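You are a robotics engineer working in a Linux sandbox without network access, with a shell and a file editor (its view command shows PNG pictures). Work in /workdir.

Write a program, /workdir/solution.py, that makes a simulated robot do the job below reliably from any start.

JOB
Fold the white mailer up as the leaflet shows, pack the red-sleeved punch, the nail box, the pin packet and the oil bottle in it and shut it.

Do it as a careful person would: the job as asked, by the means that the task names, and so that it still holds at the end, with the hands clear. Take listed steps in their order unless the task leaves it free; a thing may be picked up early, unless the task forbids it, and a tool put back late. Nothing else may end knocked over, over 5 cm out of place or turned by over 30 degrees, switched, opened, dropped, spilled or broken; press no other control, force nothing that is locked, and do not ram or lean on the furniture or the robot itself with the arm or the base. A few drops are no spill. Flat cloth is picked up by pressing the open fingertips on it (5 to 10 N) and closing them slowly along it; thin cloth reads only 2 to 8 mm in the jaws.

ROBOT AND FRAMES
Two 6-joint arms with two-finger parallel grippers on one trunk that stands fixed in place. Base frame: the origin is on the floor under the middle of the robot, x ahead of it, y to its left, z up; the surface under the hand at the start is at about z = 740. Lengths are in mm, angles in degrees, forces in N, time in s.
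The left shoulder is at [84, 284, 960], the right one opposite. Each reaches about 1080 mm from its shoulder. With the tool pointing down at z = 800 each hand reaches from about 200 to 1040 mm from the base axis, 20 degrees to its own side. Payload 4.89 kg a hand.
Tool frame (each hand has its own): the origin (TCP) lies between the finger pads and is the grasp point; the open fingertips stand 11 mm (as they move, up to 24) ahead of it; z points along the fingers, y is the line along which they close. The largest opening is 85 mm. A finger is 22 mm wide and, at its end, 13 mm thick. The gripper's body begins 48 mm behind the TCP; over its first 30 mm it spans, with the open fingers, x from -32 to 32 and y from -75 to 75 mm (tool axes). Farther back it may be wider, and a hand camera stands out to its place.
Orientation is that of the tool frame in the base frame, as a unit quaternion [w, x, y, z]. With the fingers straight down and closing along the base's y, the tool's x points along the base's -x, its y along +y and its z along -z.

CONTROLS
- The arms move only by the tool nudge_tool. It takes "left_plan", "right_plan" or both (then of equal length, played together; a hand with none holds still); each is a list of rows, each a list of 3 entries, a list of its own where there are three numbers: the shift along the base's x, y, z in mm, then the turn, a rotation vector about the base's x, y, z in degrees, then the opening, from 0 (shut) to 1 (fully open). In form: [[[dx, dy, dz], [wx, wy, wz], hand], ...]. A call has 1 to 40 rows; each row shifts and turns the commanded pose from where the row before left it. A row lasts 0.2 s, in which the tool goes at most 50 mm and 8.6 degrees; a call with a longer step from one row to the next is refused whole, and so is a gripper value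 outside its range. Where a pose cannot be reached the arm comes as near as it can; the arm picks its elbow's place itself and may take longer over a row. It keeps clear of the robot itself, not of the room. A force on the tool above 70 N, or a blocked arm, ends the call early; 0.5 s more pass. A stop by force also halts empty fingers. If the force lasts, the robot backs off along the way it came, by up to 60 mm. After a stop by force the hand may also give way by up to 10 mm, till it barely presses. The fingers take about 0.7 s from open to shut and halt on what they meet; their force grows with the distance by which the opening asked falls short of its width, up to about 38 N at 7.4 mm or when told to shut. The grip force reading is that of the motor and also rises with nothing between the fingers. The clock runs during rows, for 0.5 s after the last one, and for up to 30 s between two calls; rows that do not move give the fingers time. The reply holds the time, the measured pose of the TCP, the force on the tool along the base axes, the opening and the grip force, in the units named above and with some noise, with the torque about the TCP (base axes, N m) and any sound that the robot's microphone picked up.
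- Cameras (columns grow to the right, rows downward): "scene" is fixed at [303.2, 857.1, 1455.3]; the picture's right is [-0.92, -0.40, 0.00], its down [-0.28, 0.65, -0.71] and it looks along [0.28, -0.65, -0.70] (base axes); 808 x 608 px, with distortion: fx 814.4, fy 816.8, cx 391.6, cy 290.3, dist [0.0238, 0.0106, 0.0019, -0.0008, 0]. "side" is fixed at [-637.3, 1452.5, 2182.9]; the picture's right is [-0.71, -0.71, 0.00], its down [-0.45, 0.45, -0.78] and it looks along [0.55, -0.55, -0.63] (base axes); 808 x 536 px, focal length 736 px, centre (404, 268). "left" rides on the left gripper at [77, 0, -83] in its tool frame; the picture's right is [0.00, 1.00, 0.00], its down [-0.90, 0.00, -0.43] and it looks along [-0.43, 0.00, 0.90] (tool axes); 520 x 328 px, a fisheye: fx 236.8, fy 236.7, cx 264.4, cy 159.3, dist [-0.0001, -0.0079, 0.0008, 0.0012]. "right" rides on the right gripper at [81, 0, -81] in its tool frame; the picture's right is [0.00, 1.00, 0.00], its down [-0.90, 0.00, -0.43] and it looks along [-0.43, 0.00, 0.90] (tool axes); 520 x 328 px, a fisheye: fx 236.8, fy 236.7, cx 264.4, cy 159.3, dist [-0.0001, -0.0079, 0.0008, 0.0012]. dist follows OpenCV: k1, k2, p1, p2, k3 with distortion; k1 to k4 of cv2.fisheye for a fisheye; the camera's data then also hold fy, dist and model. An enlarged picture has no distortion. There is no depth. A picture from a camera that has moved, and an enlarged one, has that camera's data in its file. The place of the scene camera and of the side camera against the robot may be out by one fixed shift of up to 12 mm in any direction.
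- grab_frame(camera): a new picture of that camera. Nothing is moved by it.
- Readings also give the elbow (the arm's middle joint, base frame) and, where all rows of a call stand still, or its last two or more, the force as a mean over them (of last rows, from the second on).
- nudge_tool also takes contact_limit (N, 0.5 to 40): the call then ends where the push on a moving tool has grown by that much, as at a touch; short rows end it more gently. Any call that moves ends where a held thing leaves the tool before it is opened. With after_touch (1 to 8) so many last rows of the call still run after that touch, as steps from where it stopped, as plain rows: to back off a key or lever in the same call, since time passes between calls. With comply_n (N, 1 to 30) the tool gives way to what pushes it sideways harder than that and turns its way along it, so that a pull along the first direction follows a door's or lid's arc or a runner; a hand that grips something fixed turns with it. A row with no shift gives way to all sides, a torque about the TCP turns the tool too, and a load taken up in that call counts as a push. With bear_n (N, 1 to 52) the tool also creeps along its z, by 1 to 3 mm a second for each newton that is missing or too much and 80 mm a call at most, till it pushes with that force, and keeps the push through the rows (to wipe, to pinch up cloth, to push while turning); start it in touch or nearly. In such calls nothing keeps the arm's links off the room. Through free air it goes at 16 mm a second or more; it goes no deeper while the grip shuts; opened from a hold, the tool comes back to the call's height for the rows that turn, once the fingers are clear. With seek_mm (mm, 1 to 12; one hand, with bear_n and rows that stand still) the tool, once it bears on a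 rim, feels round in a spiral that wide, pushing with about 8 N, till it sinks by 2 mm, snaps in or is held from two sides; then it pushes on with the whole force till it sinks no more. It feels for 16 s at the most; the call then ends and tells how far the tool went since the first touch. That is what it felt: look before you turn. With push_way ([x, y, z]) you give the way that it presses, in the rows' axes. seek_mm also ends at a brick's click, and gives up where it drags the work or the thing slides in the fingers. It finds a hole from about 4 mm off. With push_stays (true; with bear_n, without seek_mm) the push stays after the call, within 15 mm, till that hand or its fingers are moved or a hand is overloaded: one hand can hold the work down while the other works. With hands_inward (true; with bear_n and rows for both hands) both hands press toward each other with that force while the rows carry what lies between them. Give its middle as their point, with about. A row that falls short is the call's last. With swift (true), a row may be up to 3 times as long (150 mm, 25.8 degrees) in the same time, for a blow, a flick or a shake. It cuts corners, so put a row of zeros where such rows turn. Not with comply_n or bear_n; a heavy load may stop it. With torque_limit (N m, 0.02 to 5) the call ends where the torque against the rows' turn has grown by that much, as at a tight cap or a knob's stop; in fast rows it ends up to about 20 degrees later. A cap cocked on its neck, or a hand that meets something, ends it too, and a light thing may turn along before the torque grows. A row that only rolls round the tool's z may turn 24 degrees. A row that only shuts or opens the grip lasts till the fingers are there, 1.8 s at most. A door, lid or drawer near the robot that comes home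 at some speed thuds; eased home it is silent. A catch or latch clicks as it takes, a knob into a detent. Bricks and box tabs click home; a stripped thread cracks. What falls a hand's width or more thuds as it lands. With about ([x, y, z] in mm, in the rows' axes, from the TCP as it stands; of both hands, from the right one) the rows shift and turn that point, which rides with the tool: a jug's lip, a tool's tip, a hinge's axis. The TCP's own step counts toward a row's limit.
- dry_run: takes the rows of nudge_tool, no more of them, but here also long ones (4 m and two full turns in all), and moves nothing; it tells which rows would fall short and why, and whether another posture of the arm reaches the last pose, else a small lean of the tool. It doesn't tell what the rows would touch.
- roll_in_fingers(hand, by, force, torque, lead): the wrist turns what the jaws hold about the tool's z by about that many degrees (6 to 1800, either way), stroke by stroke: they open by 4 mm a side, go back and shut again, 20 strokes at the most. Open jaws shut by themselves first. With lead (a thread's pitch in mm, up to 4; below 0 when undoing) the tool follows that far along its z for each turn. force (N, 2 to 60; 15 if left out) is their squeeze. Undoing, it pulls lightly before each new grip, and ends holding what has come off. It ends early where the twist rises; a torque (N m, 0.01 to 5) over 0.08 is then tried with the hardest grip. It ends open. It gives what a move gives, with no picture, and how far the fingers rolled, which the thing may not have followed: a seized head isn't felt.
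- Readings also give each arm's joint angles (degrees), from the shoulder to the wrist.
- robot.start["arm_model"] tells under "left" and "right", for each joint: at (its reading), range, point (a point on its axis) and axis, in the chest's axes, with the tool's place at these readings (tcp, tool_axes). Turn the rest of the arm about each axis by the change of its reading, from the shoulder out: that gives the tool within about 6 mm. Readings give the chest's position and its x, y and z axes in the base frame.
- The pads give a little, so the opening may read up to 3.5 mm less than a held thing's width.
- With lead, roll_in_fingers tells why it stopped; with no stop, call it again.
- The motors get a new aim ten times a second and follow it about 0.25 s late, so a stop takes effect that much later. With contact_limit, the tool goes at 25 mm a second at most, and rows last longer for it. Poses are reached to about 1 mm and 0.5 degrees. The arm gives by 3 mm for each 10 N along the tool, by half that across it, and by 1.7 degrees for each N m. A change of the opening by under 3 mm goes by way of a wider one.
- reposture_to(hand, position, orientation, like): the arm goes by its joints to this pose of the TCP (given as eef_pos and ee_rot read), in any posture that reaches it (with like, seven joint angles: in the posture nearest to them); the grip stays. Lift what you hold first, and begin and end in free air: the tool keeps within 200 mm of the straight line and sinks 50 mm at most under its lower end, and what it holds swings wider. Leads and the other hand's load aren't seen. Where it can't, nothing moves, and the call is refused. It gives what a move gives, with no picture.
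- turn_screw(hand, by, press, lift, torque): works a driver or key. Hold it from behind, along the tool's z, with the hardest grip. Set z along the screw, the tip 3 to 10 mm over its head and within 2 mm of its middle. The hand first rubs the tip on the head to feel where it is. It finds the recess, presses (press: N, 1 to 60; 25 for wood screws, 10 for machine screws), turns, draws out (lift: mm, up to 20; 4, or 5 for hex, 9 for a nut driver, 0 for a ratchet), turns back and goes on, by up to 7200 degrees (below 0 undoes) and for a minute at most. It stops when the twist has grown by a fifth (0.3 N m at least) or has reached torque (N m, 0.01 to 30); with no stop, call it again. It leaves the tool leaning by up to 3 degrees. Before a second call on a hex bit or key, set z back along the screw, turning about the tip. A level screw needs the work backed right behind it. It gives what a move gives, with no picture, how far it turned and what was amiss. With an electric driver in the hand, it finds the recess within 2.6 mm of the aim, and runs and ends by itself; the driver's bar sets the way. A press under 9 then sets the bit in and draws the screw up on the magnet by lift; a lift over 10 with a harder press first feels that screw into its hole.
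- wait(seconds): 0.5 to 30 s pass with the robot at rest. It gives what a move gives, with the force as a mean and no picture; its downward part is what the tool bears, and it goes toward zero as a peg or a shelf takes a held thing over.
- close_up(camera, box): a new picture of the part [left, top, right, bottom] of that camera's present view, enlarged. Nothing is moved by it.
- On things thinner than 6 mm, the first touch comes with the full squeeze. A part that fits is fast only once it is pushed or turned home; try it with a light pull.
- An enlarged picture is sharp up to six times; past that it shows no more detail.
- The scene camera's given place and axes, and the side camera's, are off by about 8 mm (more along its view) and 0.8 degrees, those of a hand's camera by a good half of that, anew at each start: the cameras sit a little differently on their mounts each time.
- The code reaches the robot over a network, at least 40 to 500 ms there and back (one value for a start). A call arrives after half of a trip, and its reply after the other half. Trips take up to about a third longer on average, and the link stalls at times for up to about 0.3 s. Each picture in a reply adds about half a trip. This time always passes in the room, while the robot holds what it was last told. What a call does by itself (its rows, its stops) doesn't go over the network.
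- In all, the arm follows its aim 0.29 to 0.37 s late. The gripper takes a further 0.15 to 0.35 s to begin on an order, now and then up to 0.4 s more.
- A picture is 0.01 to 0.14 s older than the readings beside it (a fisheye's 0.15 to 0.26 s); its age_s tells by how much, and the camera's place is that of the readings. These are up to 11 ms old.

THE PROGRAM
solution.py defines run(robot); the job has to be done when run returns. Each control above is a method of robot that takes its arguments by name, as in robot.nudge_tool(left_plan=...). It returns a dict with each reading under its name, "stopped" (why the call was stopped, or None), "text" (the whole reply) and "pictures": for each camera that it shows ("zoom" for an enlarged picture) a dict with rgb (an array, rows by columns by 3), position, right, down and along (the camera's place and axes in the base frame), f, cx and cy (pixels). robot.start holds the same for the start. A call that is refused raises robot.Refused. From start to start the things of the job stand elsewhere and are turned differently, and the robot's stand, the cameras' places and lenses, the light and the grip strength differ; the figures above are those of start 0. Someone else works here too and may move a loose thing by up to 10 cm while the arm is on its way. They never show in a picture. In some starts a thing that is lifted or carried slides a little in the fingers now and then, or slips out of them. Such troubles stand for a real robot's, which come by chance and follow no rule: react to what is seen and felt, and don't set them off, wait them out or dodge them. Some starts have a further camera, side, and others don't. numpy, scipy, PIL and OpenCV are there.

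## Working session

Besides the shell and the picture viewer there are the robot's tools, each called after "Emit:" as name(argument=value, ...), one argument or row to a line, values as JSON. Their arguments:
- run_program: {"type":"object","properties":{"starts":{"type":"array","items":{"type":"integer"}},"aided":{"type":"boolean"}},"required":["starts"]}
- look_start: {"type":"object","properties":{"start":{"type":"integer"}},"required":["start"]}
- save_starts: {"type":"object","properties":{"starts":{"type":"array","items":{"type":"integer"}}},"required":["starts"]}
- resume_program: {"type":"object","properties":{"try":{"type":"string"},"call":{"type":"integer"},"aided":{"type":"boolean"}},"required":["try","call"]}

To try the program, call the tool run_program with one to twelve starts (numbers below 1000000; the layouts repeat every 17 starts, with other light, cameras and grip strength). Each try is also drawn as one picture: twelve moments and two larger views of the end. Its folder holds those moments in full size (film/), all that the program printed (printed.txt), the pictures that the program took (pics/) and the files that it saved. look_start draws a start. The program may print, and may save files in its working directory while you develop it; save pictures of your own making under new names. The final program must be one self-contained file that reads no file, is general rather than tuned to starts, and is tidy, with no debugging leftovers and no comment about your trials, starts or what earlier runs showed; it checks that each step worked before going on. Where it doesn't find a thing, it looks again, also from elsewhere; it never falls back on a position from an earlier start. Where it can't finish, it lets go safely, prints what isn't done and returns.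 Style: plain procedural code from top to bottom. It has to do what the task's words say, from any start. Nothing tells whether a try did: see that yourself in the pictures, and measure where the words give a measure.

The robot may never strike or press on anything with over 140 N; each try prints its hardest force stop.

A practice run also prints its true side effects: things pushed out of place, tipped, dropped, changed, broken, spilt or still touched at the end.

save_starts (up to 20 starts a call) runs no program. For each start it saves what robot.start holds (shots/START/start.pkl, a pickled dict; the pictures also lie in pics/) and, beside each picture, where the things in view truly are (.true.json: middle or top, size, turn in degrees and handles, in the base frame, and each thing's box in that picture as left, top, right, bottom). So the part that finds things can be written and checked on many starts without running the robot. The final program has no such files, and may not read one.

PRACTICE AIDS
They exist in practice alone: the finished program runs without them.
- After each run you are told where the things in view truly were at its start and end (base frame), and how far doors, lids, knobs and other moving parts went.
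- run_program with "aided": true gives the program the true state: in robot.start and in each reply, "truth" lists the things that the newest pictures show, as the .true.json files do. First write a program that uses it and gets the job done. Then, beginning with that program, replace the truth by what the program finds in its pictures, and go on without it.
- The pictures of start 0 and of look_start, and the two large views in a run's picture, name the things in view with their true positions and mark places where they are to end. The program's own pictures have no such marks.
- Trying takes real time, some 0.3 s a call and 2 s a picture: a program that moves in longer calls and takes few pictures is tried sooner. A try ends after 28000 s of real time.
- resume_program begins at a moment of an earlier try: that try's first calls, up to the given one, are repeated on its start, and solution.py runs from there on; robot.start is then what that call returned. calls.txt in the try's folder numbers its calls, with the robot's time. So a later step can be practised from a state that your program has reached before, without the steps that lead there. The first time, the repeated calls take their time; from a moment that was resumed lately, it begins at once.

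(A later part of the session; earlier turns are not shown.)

View /workdir/v/s.png

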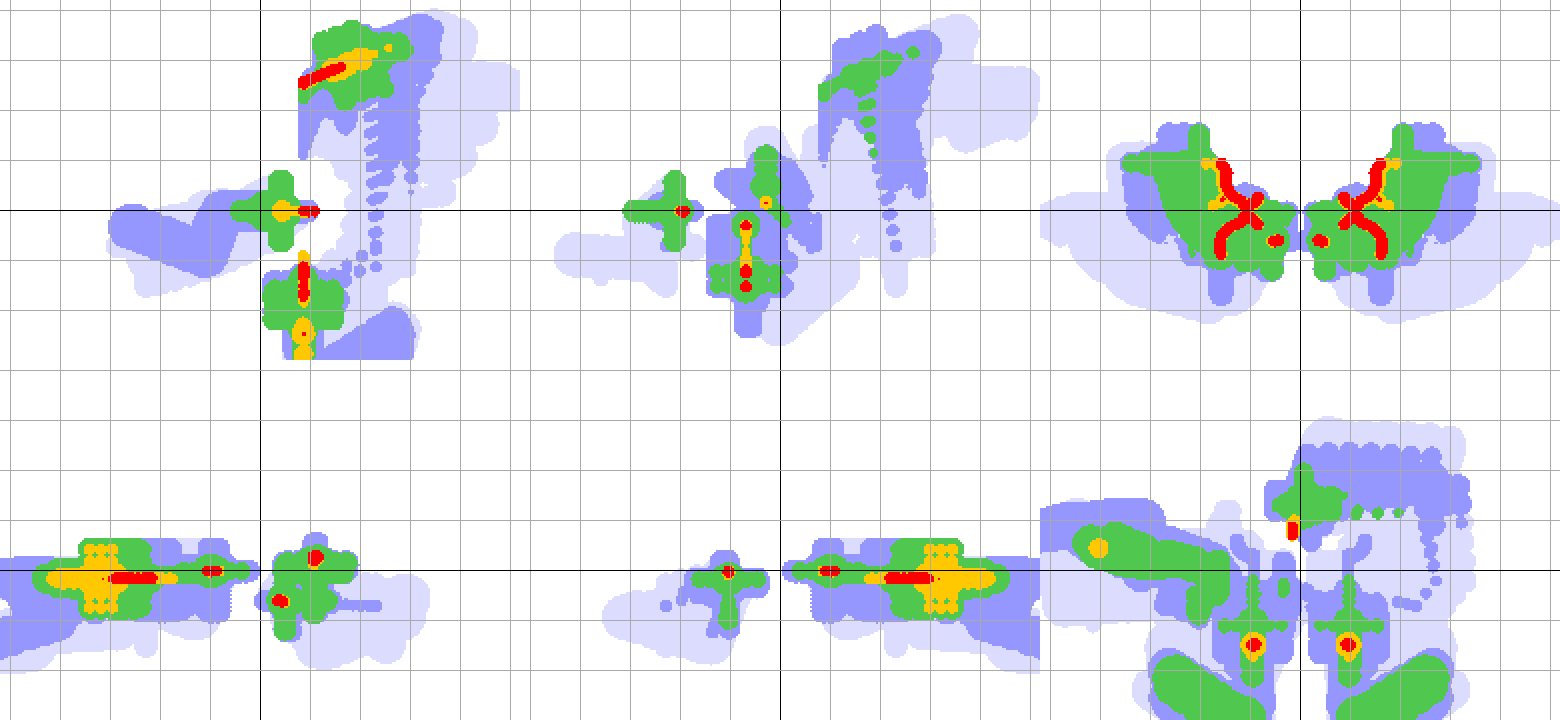

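```bash
cd /workdir && ls && cat lib.py
```

```text
__pycache__
e
lg
lib.py
mk
pics
runs
shots
solution.py
start0
tools
v
import re
import numpy as np
from scipy.spatial.transform import Rotation as Rot
HANDS=('left','right')
S={}
class Abort(Exception): pass
def A(*a): return np.array(a,float)
def unit(v): v=np.asarray(v,float); return v/np.linalg.norm(v)
def rot(axis,deg): return Rot.from_rotvec(unit(axis)*np.radians(deg)).as_matrix()
def qmat(q): return Rot.from_quat([q[1],q[2],q[3],q[0]]).as_matrix()
def meas(h):
    r=S['r']; return np.array(r[h+'_eef_pos'],float),qmat(r[h+'_ee_rot'])
def force(h): return np.array(S['r'][h+'_contact_force'],float)
def sync(h):
    p,R=meas(h); f=force(h)
    if np.linalg.norm(f)>2.5: p=p-.15*f-.15*(f@R[:,2])*R[:,2]
    S[h]=[p,R,S[h][2]]
def init(robot):
    S['robot']=robot; S['r']=robot.start; S['T']={}; S['n']=0
    for h in HANDS:
        S[h]=[0,0,robot.start[h+'_width']/85]; sync(h)
        S[h][2]=min(1,max(0,S[h][2]))
    note(robot.start)
def note(r):
    for t in r.get('truth',[]) or []:
        S['T'][t['name'].replace('white mailer ','')]=dict(t,t=r.get('t'))
def setframe(o=None,yaw=None):
    if o is None:
        m=S['T']['white mailer']; o=m['centre']; yaw=m['yaw']
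    S['o']=A(o[0],o[1],740); S['B']=rot([0,0,1],yaw)
def W(p): return S['o']+S['B']@np.asarray(p,float)
def L(p): return S['B'].T@(np.asarray(p,float)-S['o'])
def tool(cam,z=(0,0,-1)):
    z=unit(z); x=np.asarray(cam,float); x=unit(x-z*(x@z)); return np.stack([x,np.cross(z,x),z],1)
def tiplen(g):
    return np.sqrt(57.2**2-(g*42.5-5.7)**2)-32.8
def swing(z):
    a=np.cross((0,0,-1),z); s=np.linalg.norm(a)
    return np.eye(3) if s<1e-9 else Rot.from_rotvec(a/s*np.arctan2(s,-z[2])).as_matrix()
def split(R):
    """lean (rotation vector) and roll (degrees from camera-toward-robot)"""
    Sw=swing(R[:,2]); x=Sw.T@R[:,0]
    return Rot.from_matrix(Sw).as_rotvec(),np.degrees(np.arctan2(-x[1],-x[0]))
def join(l,a): return Rot.from_rotvec(l).as_matrix()@rot((0,0,1),a)@np.diag([-1.,1,-1])
def poses(h,way,step,turn):
    p,R,g=S[h]; out=[]; mid={'left':-25,'right':25}[h]
    for w in way:
        q=p if w[0] is None else np.asarray(w[0],float); Q=R if w[1] is None else w[1]; k=g if w[2] is None else w[2]
        (l0,a0),(l1,a1)=split(R),split(Q); a0=(a0-mid+180)%360-180+mid; a1=(a1-mid+180)%360-180+mid
        n=int(max(w[3] if len(w)>3 else 1,np.ceil(np.linalg.norm(q-p)/step)))
        while True:
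            Rs=[join(l0+(l1-l0)*i/n,a0+(a1-a0)*i/n) for i in range(n+1)]
            m=np.degrees(Rot.from_matrix([b@a.T for a,b in zip(Rs,Rs[1:])]).magnitude().max())
            if m<=turn: break
            n=max(n+1,int(n*m/turn))
        for i in range(1,n+1): out.append([p+(q-p)*i/n,Rs[i],g+(k-g)*i/n])
        p,R,g=q,Q,k
    return out
def torows(h,ps):
    p,R,g=S[h]; out=[]
    for q,Q,k in ps:
        out.append([(q-p).tolist(),np.degrees(Rot.from_matrix(Q@R.T).as_rotvec()).tolist(),float(min(1,max(0,k)))]); p,R=q,Q
    return out
def go(left=None,right=None,step=45,turn=8,**kw):
    P={h:poses(h,w,step,turn) for h,w in (('left',left),('right',right)) if w}
    n=max(len(p) for p in P.values())
    for h in P: P[h]+=[P[h][-1]]*(n-len(P[h]))
    while n:
        k=min(n,40)
        r=S['robot'].nudge_tool(**{h+'_plan':torows(h,p[:k]) for h,p in P.items()},**kw)
        S['r']=r; note(r); S['n']+=1
        for l in r['text'].split('\n'):
            if not re.match(r"(t:|(left|right)(_| joints allow)|chest|stops so far|stopped|$)",l): print('   TXT',S['n'],l[:220])
        if 'out of reach' in r['text'] or 'passed its limit' in str(r['stopped']): print(r['stopped']); snap(); raise Abort
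        if r['stopped']:
            k=min(k,int(re.search(r'row (\d+)',r['stopped']).group(1)))
            for h in P: S[h][2]=P[h][k-1][2]; sync(h)
            print('   STOP',S['n'],str(r['stopped'])[11:110])
            if 'held thing' not in r['stopped']: return r
            P={h:poses(h,[p[k-1]],step,turn)+p[k:] for h,p in P.items()}
            n=max(len(p) for p in P.values())
            for h in P: P[h]=[P[h][0]]*(n-len(P[h]))+P[h]
            continue
        for h in P: S[h]=list(P[h][k-1]); P[h]=P[h][k:]
        n-=k
    return r
def TP(p,R,g,n=1):
    """waypoint: fingertip middle at p, orientation R (both blank frame)"""
    R=S['B']@R
    return (W(p)-R[:,2]*tiplen(g),R,g,n)
def look(cam='scene'):
    r=S['robot'].grab_frame(camera=cam); note(r); S['n']+=1; return r
def zoom(box,cam='scene'):
    r=S['robot'].close_up(camera=cam,box=[int(b) for b in box]); note(r); S['n']+=1; return r
def show(tag,names=()):
    s=f"{S['n']:3d} {tag:10s} t={S['r']['t']:.0f}"
    for h in HANDS:
        p,R=meas(h); g=S['r'][h+'_width']
        s+=f" |{h[0]} tip{np.round(L(p+R[:,2]*tiplen(g/85)),1).tolist()} F{np.round(S['B'].T@force(h),1).tolist()} w{g}"
    print(s)
    if names: print('       ',{n:(S['T'][n]['now'] if S['T'][n]['t']==S['r']['t'] else str(S['T'][n]['now'])+'?') for n in names if n in S['T']})
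def project(c,P):
    P=np.asarray(P,float); d=P-c['position']
    x=d@c['right']; y=d@c['down']; z=d@c['along']
    f=c['f']; fy=c.get('fy',f); m=c.get('model')
    if m=='fisheye':
        r=np.hypot(x,y)+1e-9; th=np.arctan2(r,z); k=c['dist']; t2=th*th
        td=th*(1+t2*(k[0]+t2*(k[1]+t2*(k[2]+t2*k[3]))))
        a=x/r*td; b=y/r*td
    else:
        z=np.maximum(z,1e-3); a=x/z; b=y/z
        if 'dist' in c:
            k1,k2,p1,p2,k3=c['dist']; r2=np.minimum(a*a+b*b,2); s=1+r2*(k1+r2*(k2+r2*k3))
            a,b=a*s+2*p1*a*b+p2*(r2+2*a*a), b*s+p1*(r2+2*b*b)+2*p2*a*b
    return np.stack([a*f+c['cx'],b*fy+c['cy']],-1)
def snap(p=(0,0,40),half=200,cam='scene'):
    if cam not in S: S[cam]=look(cam)['pictures'][cam]
    c=S[cam]; q=project(c,W(p)); w=c['f']*half/np.linalg.norm(W(p)-c['position'])
    H,Wd=c['rgb'].shape[:2]
    return zoom([max(0,q[0]-w),max(0,q[1]-.75*w),min(Wd,q[0]+w),min(H,q[1]+.75*w)],cam)

def hold(h,p,R,g=0,n=15):
    go(**{h:[TP(A(*p)+A(0,0,40),R,g),TP(A(*p)+A(0,0,6),R,g,2)]})
    r=go(**{h:[(None,None,None,4)]},bear_n=n,push_stays=True); sync(h); return r
def here(h):
    p,R=meas(h); return L(p+R[:,2]*tiplen(S[h][2]))
def ang(*names):
    return ' '.join(f"{''.join(w[0] for w in n.split())}={S['T'][n]['now']}{'' if S['T'][n]['t']==S['r']['t'] else '?'}" for n in names if n in S['T'])
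def brief(tag,h,*names):
    m=S['T']['white mailer']
    f=lambda v,d=1:','.join(f'{x:.{d}f}' for x in v)
    print(f"{S['n']} {tag} {h[0]} tip {f(here(h))} F {f(S['B'].T@force(h))} oF {f(S['B'].T@force(HANDS[h=='left']),0)}",ang(*names),'M',f(L(m['centre']),0),int(m['yaw']),m['tilt'])
def print(*a):
    with open('log.txt','a') as f: f.write(' '.join(str(x) for x in a)+'\n')
def tail(r): print('      ',[l[:200] for l in r['text'].split('\n') if not l.startswith(('t:','left','right','chest'))])

def drag_to(h,xy):
    D=tool((0,-1,0))
    for i in range(6):
        setframe(); d=A(xy[0],xy[1],740)-S['o']
        if np.linalg.norm(d)<5: break
        d=S['B'].T@d*2; d*=min(1,110/np.linalg.norm(d))
        a=A(0,30,0)-d/2
        go(**{h:[TP(a+A(0,0,40),D,0,2),TP(a+A(0,0,9),D,0,2),(None,None,None,2)]})
        go(**{h:[(None,None,None,6)]},bear_n=14,push_stays=True); sync(h)
        go(**{h:[(S[h][0]+S['B']@d,None,None,8)]},bear_n=14,push_stays=True); sync(h)
        go(**{h:[(S[h][0]+A(0,0,40),None,None,2)]})
    setframe()
def sd(a): return np.sin(np.radians(a))
def cd(a): return np.cos(np.radians(a))
def PT(p,R,g,ox=0,oy=0,n=1):
    return TP(A(*p)-ox*R[:,0]-oy*R[:,1],R,g,n)
STILL=lambda n:(None,None,None,n)
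DOWN=tool((0,-1,0))
def press(h,p,R,g=0,n=22,up=60):
    go(**{h:[TP(A(*p)+A(0,0,up),R,g,2),TP(A(*p)+A(0,0,5),R,g,3),STILL(2)]})
    go(**{h:[STILL(7)]},bear_n=n,push_stays=True,push_way=[0,0,-1]); sync(h)
def rise(h,d=60):
    sync(h); go(**{h:[(S[h][0]+A(0,0,6),None,None,1),(S[h][0]+A(0,0,d),None,None,1)]})
def wv(v): return (S['B']@A(*v)).tolist()

def dry(tag,left=None,right=None):
    P={h:poses(h,w,60,15) for h,w in (('left',left),('right',right)) if w}
    n=max(len(p) for p in P.values())
    for h in P: P[h]+=[P[h][-1]]*(n-len(P[h]))
    r=S['robot'].dry_run(**{h+'_plan':torows(h,p) for h,p in P.items()})
    print(tag,r['text'][:400].replace('\n',' | '))

def run(robot):
    init(robot)
    try: main()
    except Abort: print('ABORT',S['n'])
```

```bash
cd /workdir && cat e/f1.py && cat e/f2.py && cat e/f3.py && cat e/r1.py && cat mk lg
```

```text
def side(s):
    S['s']=s; return ('left','right')[::s]
def lean(deg,toward,cam=None):
    t=unit(A(*toward)); z=-(t*sd(deg)+A(0,0,cd(deg)))
    return tool(t if cam is None else cam,z)
def AT(p,R,g=0,ox=0,oy=0,n=1):
    """fingertip point (ox,oy across the tool) at p; mirrored by S['s']; g in mm"""
    m=A(S['s'],1,1); g=g/85
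    p=A(*p)-ox*R[:,0]-oy*R[:,1]
    return TP(p*m,tool(R[:,0]*m,R[:,2]*m),g,n)
def UP(h,d,n=1): return (S[h][0]+A(0,0,d),None,None,n)
def bear(h,n,rows=6,g=None):
    r=go(**{h:[(None,None,None if g is None else g/85,rows)]},bear_n=n,push_stays=True,push_way=[0,0,-1]); sync(h); return r
def wid(h): return S['r'][h+'_width']
def st(tag,h,*names):
    m=S['T']['white mailer']; f=lambda v,d=0:','.join(f'{x:.{d}f}' for x in v)
    print(f"{S['n']} {tag} {h[0]} tip {f(here(h))} w{wid(h)} F {f(S['B'].T@force(h),1)} oF {f(S['B'].T@force(HANDS[h=='left']))}",ang(*names),'M',f(L(m['centre'])),int(m['yaw']),m['tilt'])
def via(h,w,z=1000):
    a=S[h][0].copy(); a[2]=max(a[2],z); b=w[0].copy(); b[2]=max(b[2],z)
    return [(a,None,None),(b,w[1],w[2]),w]
def slot_pinch(h):
    R=lean(45,(-1,0,0),(1,0,0)); kw=dict(bear_n=5,push_stays=True,push_way=[0,0,-1])
    go(**{h:via(h,AT((103,0,50),R,48,-11),900)+[AT((103,0,7),R,48,-11,n=3),STILL(2)]})
    bear(h,5,6); p=S[h][0].copy(); d=S['B'][:,0]*S['s']
    go(**{h:[(p-6*d,None,None,4),(p,None,None,4),(None,None,26/85,8),STILL(4)]},**kw); sync(h); st('pinch',h)
    if wid(h)<33: raise Abort
    return R
def place(x,y):
    H,P=side(S['s']); setframe(); R=slot_pinch(H)
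    go(**{H:[UP(H,45,4)]})
    setframe((x,y),-90)
    go(**{H:[AT((101,0,45),R,26,-11)]},step=20,turn=4)
    return R
QB=lean(48,(cd(22),sd(22),0),(0,0,1))
def back(a,out=0): return AT(A(72,59+195*cd(a)+8*sd(a),195*sd(a)-14*cd(a))+out*A(cd(22),sd(22),0),QB,0,11)
def first_bends(R):
    H,P=side(S['s']); FW='front wall'; N=('back wall','lid','tuck flap')
    Q=lean(35,(0,-1,0))
    def front(a):
        e=A(85,-59-60*cd(a)-1.5*sd(a),1.5+60*sd(a)-1.5*cd(a))
        d=Q[:,2] if a<55 else A(0,cd(a),-sd(a))
        return AT(e+10*d,Q,0,-11)
    go(**{P:via(P,AT((85,-150,25),Q,0,-11),900)+[front(24)]}); st('under',P,FW)
    if wid(H)<33: raise Abort
    go(**{H:[AT((101,0,3),R,26,-11,n=8),STILL(1)]}); bear(H,15,4); st('down',H,FW)
    go(**{P:[front(a) for a in range(28,73,4)]+[STILL(1)]}); st('f72',P,FW)
    go(**{P:[front(a) for a in range(64,23,-8)]+[AT((85,-135,35),Q,0,-11),AT((100,-130,110),lean(15,(0,-1,0)),0,-11)]}); st('rel',P,FW)
    go(**{H:[AT((101,0,55),R,26,-11,n=5)]})
    go(**{P:[AT((230,-100,130),DOWN,0,-11),AT((200,250,130),QB,0,11),back(10,60),back(10)]}); st('under',P,*N)
    go(**{H:[AT((101,0,3),R,26,-11,n=8),STILL(1)]}); bear(H,15,4); st('down',H,*N)
    go(**{P:[back(a) for a in range(14,79,4)]+[STILL(1)]}); st('b78',P,*N); snap()
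    go(**{P:[back(a) for a in range(70,25,-6)]+[back(25,70)]}); st('rel',P,*N)
    go(**{H:[(None,None,48/85,3),UP(H,60,2)]}); st('off',H,FW,*N)
def overbend():
    H,P=side(S['s']); FW='front wall'; N=('back wall','lid','tuck flap'); setframe()
    R=lean(12,(-1,0,0))
    go(**{H:via(H,AT((-205,0,40),R,85,11),930)+[AT((-205,0,7),R,85,11,n=3),STILL(2)]}); bear(H,30,8); st('hold',H)
    go(**{P:[back(25,70),back(25)]+[back(a) for a in range(30,91,5)]}); st('b90',P,*N)
    def over(a,r,t=0,u=70): return AT((u,59+r*cd(a)+1.5*sd(a),1.5+r*sd(a)-1.5*cd(a)),lean(t,(cd(22),sd(22),0),(-1,0,0)),0,0,-8)
    go(**{P:[over(a,195,48*max(0,130-a)/40) for a in range(95,136,5)]})
    def wall(a,r,u=-30): return AT((u,59+r*cd(a)+1.5*sd(a),1.5+r*sd(a)-1.5*cd(a)),lean(25,(0,1,0),(-1,0,0)),0,0,8)
    go(**{P:[wall(133,190,60),wall(131,60),wall(140,50),wall(147,50),STILL(30)]},step=25); st('b147',P,*N); snap()
    go(**{P:[wall(131,60),wall(125,190,60)]+[over(a,200) for a in range(120,89,-10)]+[over(70,220),over(80,290)]},step=25); st('rel',P,*N)
    def front(a,u=-70):
        r=60 if a<90 else 48
        e=A(u,-59-r*cd(a)-1.5*sd(a),1.5+r*sd(a)-1.5*cd(a))-A(0,0,12 if a<90 else 0)
        return AT(e,DOWN,0,-11)
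    go(**{P:[AT((0,-140,290),DOWN,0,-11),AT((-70,-140,20),DOWN,0,-11),front(30)]}); st('at',P,FW)
    go(**{P:[front(a) for a in range(35,121,5)]+[STILL(1)]}); st('f120',P,FW)
    go(**{P:[front(a) for a in range(125,151,5)]+[STILL(34)]}); st('f150',P,FW)
    go(**{P:[front(a) for a in range(143,59,-10)]+[AT((0,-100,150),DOWN,0,-11)]}); st('rel',P,FW,*N)
    go(**{H:[UP(H,6),UP(H,120)]}); snap(); st('end',H,FW,*N)

def nm(n): return ('left ','','right ')[S['s']+1]+n
def wall_pinch(H,u=-55):
    R=lean(8,(-1,0,0))
    go(**{H:via(H,AT((u,-62,85),R,40),900)+[AT((u,-61,30),R,40,n=3),AT((u,-59.5,9),R,12,11,n=4),AT((u,-59,6),R,0,11,n=4),STILL(1)]}); bear(H,20,5); st('wp',H,'front wall')
def let_go(H,g=30):
    go(**{H:[UP(H,3),(None,None,g/85,3),UP(H,110,3)]})
def ears(P):
    N=(nm('front ear'),nm('back ear'),'front wall','back wall')
    def front(a,z=24):
        r=45 if a<=90 else 38; k=np.clip((90-a)/10,-1,1)
        return AT((104.8+r*cd(a)+1.5*sd(a)+13,-59+r*sd(a)-1.5*cd(a)-11*k-(8 if 80<a<100 else 0),z),DOWN)
    go(**{P:via(P,front(-20,90),900)+[front(-20)]+[front(a) for a in range(-10,61,10)]}); st('fe60',P,*N)
    go(**{P:[front(a) for a in range(70,146,10)]+[front(148),STILL(25)]}); st('fe',P,*N)
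    go(**{P:[front(a) for a in range(140,59,-20)]+[front(50,110)]}); st('rel',P,*N)
    def back(a,z=24):
        b=min(a+15,90); R=lean(30-b/9,(cd(b),-sd(b),0)); r=46 if a<=90 else 38; k=np.clip((90-a)/10,-1,1)
        c=A(104.8+r*cd(a)+1.5*sd(a),61.5-r*sd(a)+1.5*cd(a),z)+13*A(sd(b),cd(b),0)-(11*k+(8 if 80<a<100 else 0))*A(cd(b),-sd(b),0)
        return AT(c,R)
    go(**{P:[AT((215,0,110),lean(20,(1,0,0))),AT((215,95,60),lean(30,(1,0,0))),AT((155,95,24),lean(30,(1,0,0)))]+[back(a) for a in range(0,61,10)]}); st('be60',P,*N)
    go(**{P:[back(a) for a in range(70,141,10)]+[back(150),STILL(25)]}); st('be',P,*N); snap((0,0,40),150)
    go(**{P:[back(a) for a in range(140,59,-20)]+[AT((175,15,40),lean(20,(0,-1,0))),AT((200,0,130),DOWN)]}); st('rel',P,*N)
def lift_side(H,P,up=27):
    N=(nm('outer wall'),nm('wall top'),nm('inner wall'),nm('front ear'),nm('back ear'),'back wall')
    E=lambda u,z,t=55,n=1: AT((u,-15,z),lean(t,(1,0,0),(-1,0,1)),0,11,n=n)
    arc=lambda a: E(108.3+78*cd(a)+1.5*sd(a),1.5+78*sd(a)-1.5*cd(a),np.interp(a,(60,90),(55,40)))
    sync(H); p,R,g=S[H]; p=meas(H)[0]
    go(**{H:[(p+A(0,0,up),rot(S['B'][:,1],-7*S['s'])@R,g,5)],P:via(P,E(255,21),860)}); st('lift',H,*N)
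    go(**{P:[E(210,21)]}); st('under',P,*N)
    go(**{H:[(p,R,g,6),STILL(1)]}); bear(H,20,5); st('down',H,*N)
    go(**{P:[E(202,48,55,5),E(185,50,55,4)]+[arc(a) for a in range(42,67,4)]}); st('66',P,*N)
    go(**{P:[arc(a) for a in range(70,91,5)]+[STILL(10)]}); st('90',P,*N)
    if S['T'].get(N[0],{'now':90})['now']<30: raise Abort
    go(**{P:[E(160,75,40),E(240,85,30),AT((245,-15,90),tool((-1,-1,0))),AT((245,0,80),DOWN)]}); st('turn',P,*N)
def ear_hold(H):
    N=('back wall',)
    R=lambda t: lean(t,(0,-1,0))
    go(**{H:via(H,AT((-114,15,100),R(10),46),880)+[AT((-114,30,16),R(8),46,n=4),AT((-105.5,30,16),R(8),0,n=6),STILL(3)]}); st('ear',H,*N)
    go(**{H:[AT((-105.5,27,8),R(18),0,n=4)]}); bear(H,20,6); st('ear',H,*N)
def roll(P):
    N=(nm('outer wall'),nm('wall top'),nm('inner wall'),nm('front ear'),nm('back ear'),'back wall')
    F=lambda u,z,g=0,n=1: AT((u,0,z),DOWN,g,0,g/2+13,n)
    go(**{P:[F(200,66),F(160,80,n=4),F(130,92,n=3),F(110,96,n=3)]}); st('90',P,*N)
    go(**{P:[F(105-(33+b/12)*sd(b)+3*cd(b),64+33*cd(b)+2*sd(b),min(38,b)) for b in range(0,91,10)]+[STILL(2)]}); st('top',P,*N); snap((0,0,40),150)
    G=lambda u,z,o=113,n=1: AT(((u+o)/2,0,z),DOWN,o-u,n=n)
    go(**{P:[G(100-47*sd(t),62-47*cd(t),113) for t in range(75,24,-5)]+[G(82,17,112),STILL(2)]}); st('dn',P,*N)
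    go(**{P:[G(90,20.5,110,4),G(96,22.5,110,4),G(100,24,110,4),G(105,24,105,5),STILL(2)]}); st('shut',P,*N)
    go(**{P:[G(105,20,105,2),G(90,20,120,3),G(90,85,120,2)]}); st('rel',P,*N)
    seat(P)
def seat(P):
    N=(nm('outer wall'),nm('wall top'),nm('inner wall'),'back wall')
    go(**{P:[AT((103,0,85),DOWN,0,n=3),AT((103,0,70),DOWN,0,n=2),STILL(1)]})
    for n in (10,20): bear(P,n,6); st('seat',P,*N)
    go(**{P:[UP(P,30,2)]}); st('rel',P,*N)
def side_hold(H):
    R=lean(10,(0,-1,0))
    go(**{H:via(H,AT((-105,-15,85),R,34),850)+[AT((-105,0,20),R,34,n=3),AT((-105,0,20),R,0,n=4),STILL(2)]}); bear(H,20,5); st('sh',H,'back wall')
def park(h,g=0):
    s=1 if h=='right' else -1
    go(**{h:[(np.r_[S[h][0][:2],max(S[h][0][2],870)],None,None),TP((s*230,-70,150),DOWN,g/85)]})
def carry(H,x,y):
    sync(H); p,R,g=S[H]; p=meas(H)[0]; q=L(p); Q=S['B'].T@R
    setframe((x,y),-90)
    go(**{H:[(p+A(0,0,8),R,g,2),(W(q)+A(0,0,8),S['B']@Q,g,3),(W(q),None,g,2),STILL(1)]},step=20); bear(H,20,4)
def WT(p,R,g,n=1): return (np.asarray(p,float)-R[:,2]*tiplen(g/85),R,g/85,n)
def tr(n): t=S['T'][n]; return f"{n[:4]} {np.round(L(t['centre'])).astype(int).tolist()} {t['yaw']} {t['tilt']}"
def pack_punch():
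    side(1); h='right'
    for k in range(3):
        t=S['T']['red-sleeved punch']; c=A(*t['centre']); a=A(cd(t['yaw']),sd(t['yaw']),0)
        g=c-a*9; g[2]=755.5; x=a if a@A(-.5,-1,0)>0 else -a; R=tool(x)
        go(**{h:via(h,WT(g+A(0,0,50),R,50),900)+[WT(g,R,50,3),WT(g,R,22,3),(None,None,0,3),STILL(1)]}); st('grip',h); w=wid(h)
        go(**{h:[UP(h,20,2),UP(h,150,4)]}); print(tr('red-sleeved punch'),force(h))
        if wid(h)>10: break
    R=tool((1,0,0)); u=-9*(a@x); uu=u*2
    P=lambda z,g=w,n=1,v=-24: AT((u,v,z),R,g,n=n)
    z=lambda k:(k[0],k[1],0,k[3])
    go(**{h:[z(AT((280,-24,130),R,w)),z(P(130)),z(P(34,n=4)),z(P(18,n=3)),STILL(1)]}); st('in',h,'lid','back wall','front wall'); print(tr('red-sleeved punch'))
    go(**{h:[P(18,w+7,3),P(18,w+7,2),P(44,w+7,3),P(60,w+7,1)]}); print(tr('red-sleeved punch'))
    Q=lambda v,z,t,n=1: AT((u,v,z),lean(t,(0,-1,0),(1,0,0)),0,n=n)
    go(**{h:[Q(-15,60,12,3),Q(22,55,25,2),Q(22,18,25,3),Q(-4,17,12,8),STILL(2)]}); st('push',h); print(tr('red-sleeved punch'))
    go(**{h:[Q(5,18,15,2),Q(0,130,15,2)]}); park(h); print(tr('red-sleeved punch'))
def pack(n,w,u,v,slide=0,off=0):
    side(1); h='left'; Q=lean(18,(0,-1,0))
    for k in range(3):
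        t=S['T'][n]; c=A(*t['centre']); a=A(cd(t['yaw']),sd(t['yaw']),0); c=c-a*off
        x=a if a[0]<0 else -a; R=lean(18,x); c[2]=740+8
        go(**{h:via(h,WT(c+A(0,0,50),R,w+24),900)+[WT(c,R,w+24,3),WT(c,R,w-2,3),(None,None,0,3),STILL(1)]}); st('grip',h)
        go(**{h:[UP(h,20,2),UP(h,140,4)]})
        if wid(h)>10: break
    R=Q; v=v+off*(a@x)*-1*-1
    P=lambda u,z,g=w,n=1: AT((u,v,z),R,g,n=n)
    z=lambda k:(k[0],k[1],0,k[3])
    go(**{h:[z(AT((-290,60,130),R,w)),z(P(-290,130)),z(P(u,130)),z(P(u,30,n=4)),z(P(u,13,n=3)),z(P(u+slide,12.5,n=4)),STILL(1)]}); st('in',h,'lid','back wall'); print(tr(n))
    go(**{h:[P(u+slide,12.5,w+6,3),P(u+slide,40,w+6,3),P(u+slide,130,w+6,2),P(-290,130,w+6)]}); print(tr(n),tr('red-sleeved punch'))
PS=1
def lidp(f,s,w=0): return A(0,61,62.5)+s*A(0,-sd(f),cd(f))+w*A(0,-cd(f),-sd(f))
def wings():
    N=('lid','left lid wing','right lid wing','back wall')
    def both(f,a,g,back=0,n=1):
        out={}
        for s,h in ((1,'right'),(-1,'left')):
            side(s); d=lidp(f,1)-lidp(f,0); e=A(cd(a),0,0)+sd(a)*(lidp(f,0,1)-lidp(f,0))
            R=tool(e,-(d*cd(12)+e*sd(12)))
            out[h]=AT(lidp(f,76)+A(96.8,0,0)+26*e-back*R[:,2],R,g,n=n)
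        return out
    def G(ws,**k): go(left=[w['left'] for w in ws],right=[w['right'] for w in ws],**k)
    b=both(0,0,30,60); go(left=via('left',b['left'],980),right=via('right',b['right'],980))
    G([both(0,0,30,0,3),both(0,0,0,0,4),both(0,0,0,0,2)]); st('pinch','left',*N)
    G([both(0,a,0) for a in range(6,97,6)]); st('96','left',*N)
    G([both(f,95,0) for f in range(4,37,4)]); st('36','left',*N)
    G([both(f,92,0) for f in range(40,57,4)]+[both(56,92,0,0,10)]); st('56','left',*N)
    G([both(56,90,24,0,3),both(50,90,24,70,3)]); st('rel','left',*N,'tuck flap')
    b=both(20,60,24,110); G([b]); side(1); park('left'); park('right'); st('park','left',*N,'tuck flap'); snap((0,0,80),200)
GA=22
def td(th): return A(0,-sd(th),cd(th))
def tuckp(f,t,r,n=0,u=0): return lidp(f,115)+r*td(f+t)+n*td(f+t+90)+A(u,0,0)
def fence(H):
    z=unit((.3,-.72,-1)); y=unit(np.cross(z,(0,-1,0))); R=tool(np.cross(y,z),z); F=lambda v,z,n=1,u=15: AT((u,v,z),R,76,11,n=n)
    go(**{H:[AT((-270,-20,150),DOWN,76),F(110,120,u=-240),F(100,80),F(80,42,3),F(62.5,42,4),STILL(1)]}); st('fence',H)
def crease_tuck(f=35):
    H,P=side(S['s']); N=('lid','tuck flap','back wall','front wall')
    def T(f,t,g,out=0,n=1):
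        R=tool(td(f+t),A(-cd(GA),0,0)+sd(GA)*td(f+t))
        return AT(tuckp(f,t,46,0,74)-out*R[:,2],R,g,n=n)
    go(**{P:[AT((230,20,230),lean(50,(1,.7,0),(0,-1,0)),76),T(f,0,76,60),T(f,0,76,n=3),T(f,0,0,n=7),STILL(2)]}); st('pinch',P,*N)
    if wid(P)<1.5: raise Abort
    go(**{P:[T(f+t/10,t,0) for t in range(5,71,5)]+[STILL(1)]}); st('70',P,*N)
    for t in (85,97): go(**{P:[T(f+t/10,t,0,n=4),STILL(1)]}); st(str(t),P,*N)
    snap((0,0,100),180)
    go(**{P:[T(f+3,50,0,n=8),T(f+3,50,24,n=3),T(f+3,50,24,60,2),AT((200,-50,220),lean(50,(1,.7,0),(0,-1,0)),46)]}); st('rel',P,*N); snap((0,0,100),180)
def finish():
    H,P=side(S['s']); N=('lid','tuck flap','back wall','front wall'); u=35
    def E(p,t=20,g=46,k=1,n=1):
        R=lean(t,(0,-1,0),(1,0,0)); return AT(p,R,g,0,k*g/2*np.sign(-R[1,1]),n)
    T=lambda f,t,n=1,up=0: E(tuckp(f,t,38,-1.5,u)+A(0,0,up),n=n)
    go(**{P:[E((150,-70,195)),T(33,45,up=25),T(33,45,3)]+[T(33+(t-45)*.22,t) for t in range(50,81,5)]+[STILL(1)]}); st('80',P,*N); snap((0,0,100),180)
    go(**{P:[T(33+(t-45)*.22,t) for t in range(85,116,5)]+[STILL(1)]}); st('115',P,*N); snap((0,0,100),180)
    go(**{P:[E((u,-47,82),n=6),STILL(1)]}); st('z82',P,*N)
    go(**{P:[E((u,-49,70),n=5),STILL(1)]}); st('z70',P,*N); snap((0,0,100),180)
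    sync(H)
    go(**{P:[E((u,-6,85),0,72,-1,n=6),STILL(1)],H:[(S[H][0]+S['B']@A(0,25,10),None,None,3),(S[H][0]+S['B']@A(-100*S['s'],40,100),None,None,3)]}); st('open',P,*N)
    go(**{P:[E((u,-6,66),0,72,-1,n=8),STILL(1)]}); st('66',P,*N); bear(P,5,6); st('press',P,*N); snap((0,0,100),180)
    go(**{P:[UP(P,15,5),UP(P,100,2)]}); st('off',P,*N); snap((0,0,100),180)
def main():
    setframe(); look(); side(1)
    side_hold('left'); carry('left',595,30); let_go('left',34); park('left'); setframe()
    pack_punch(); setframe(); pack('nail box',42,-32,21); pack('pin packet',36,26,26,-40); setframe(); pack('oil bottle',32,39,21,0,9); park('left'); snap((0,0,40),150)
    setframe(); wings(); setframe(); side(1)
    fence('left'); crease_tuck(); finish(); S['robot'].wait(seconds=10); look(); st('end','left','lid','tuck flap','back wall','front wall')
#!/bin/bash
cat lib.py "$@" > solution.py; python3 -m py_compile solution.py
#!/bin/bash
n=${1:-$(ls /workdir/runs | tail -1 | cut -c1-3)}
for d in /workdir/runs/${n}*; do echo $(basename $d) $(date +%H:%M); cat $d/log.txt | cut -c1-${2:-230}; tail -5 $d/printed.txt 2>/dev/null| cut -c1-300; done
```

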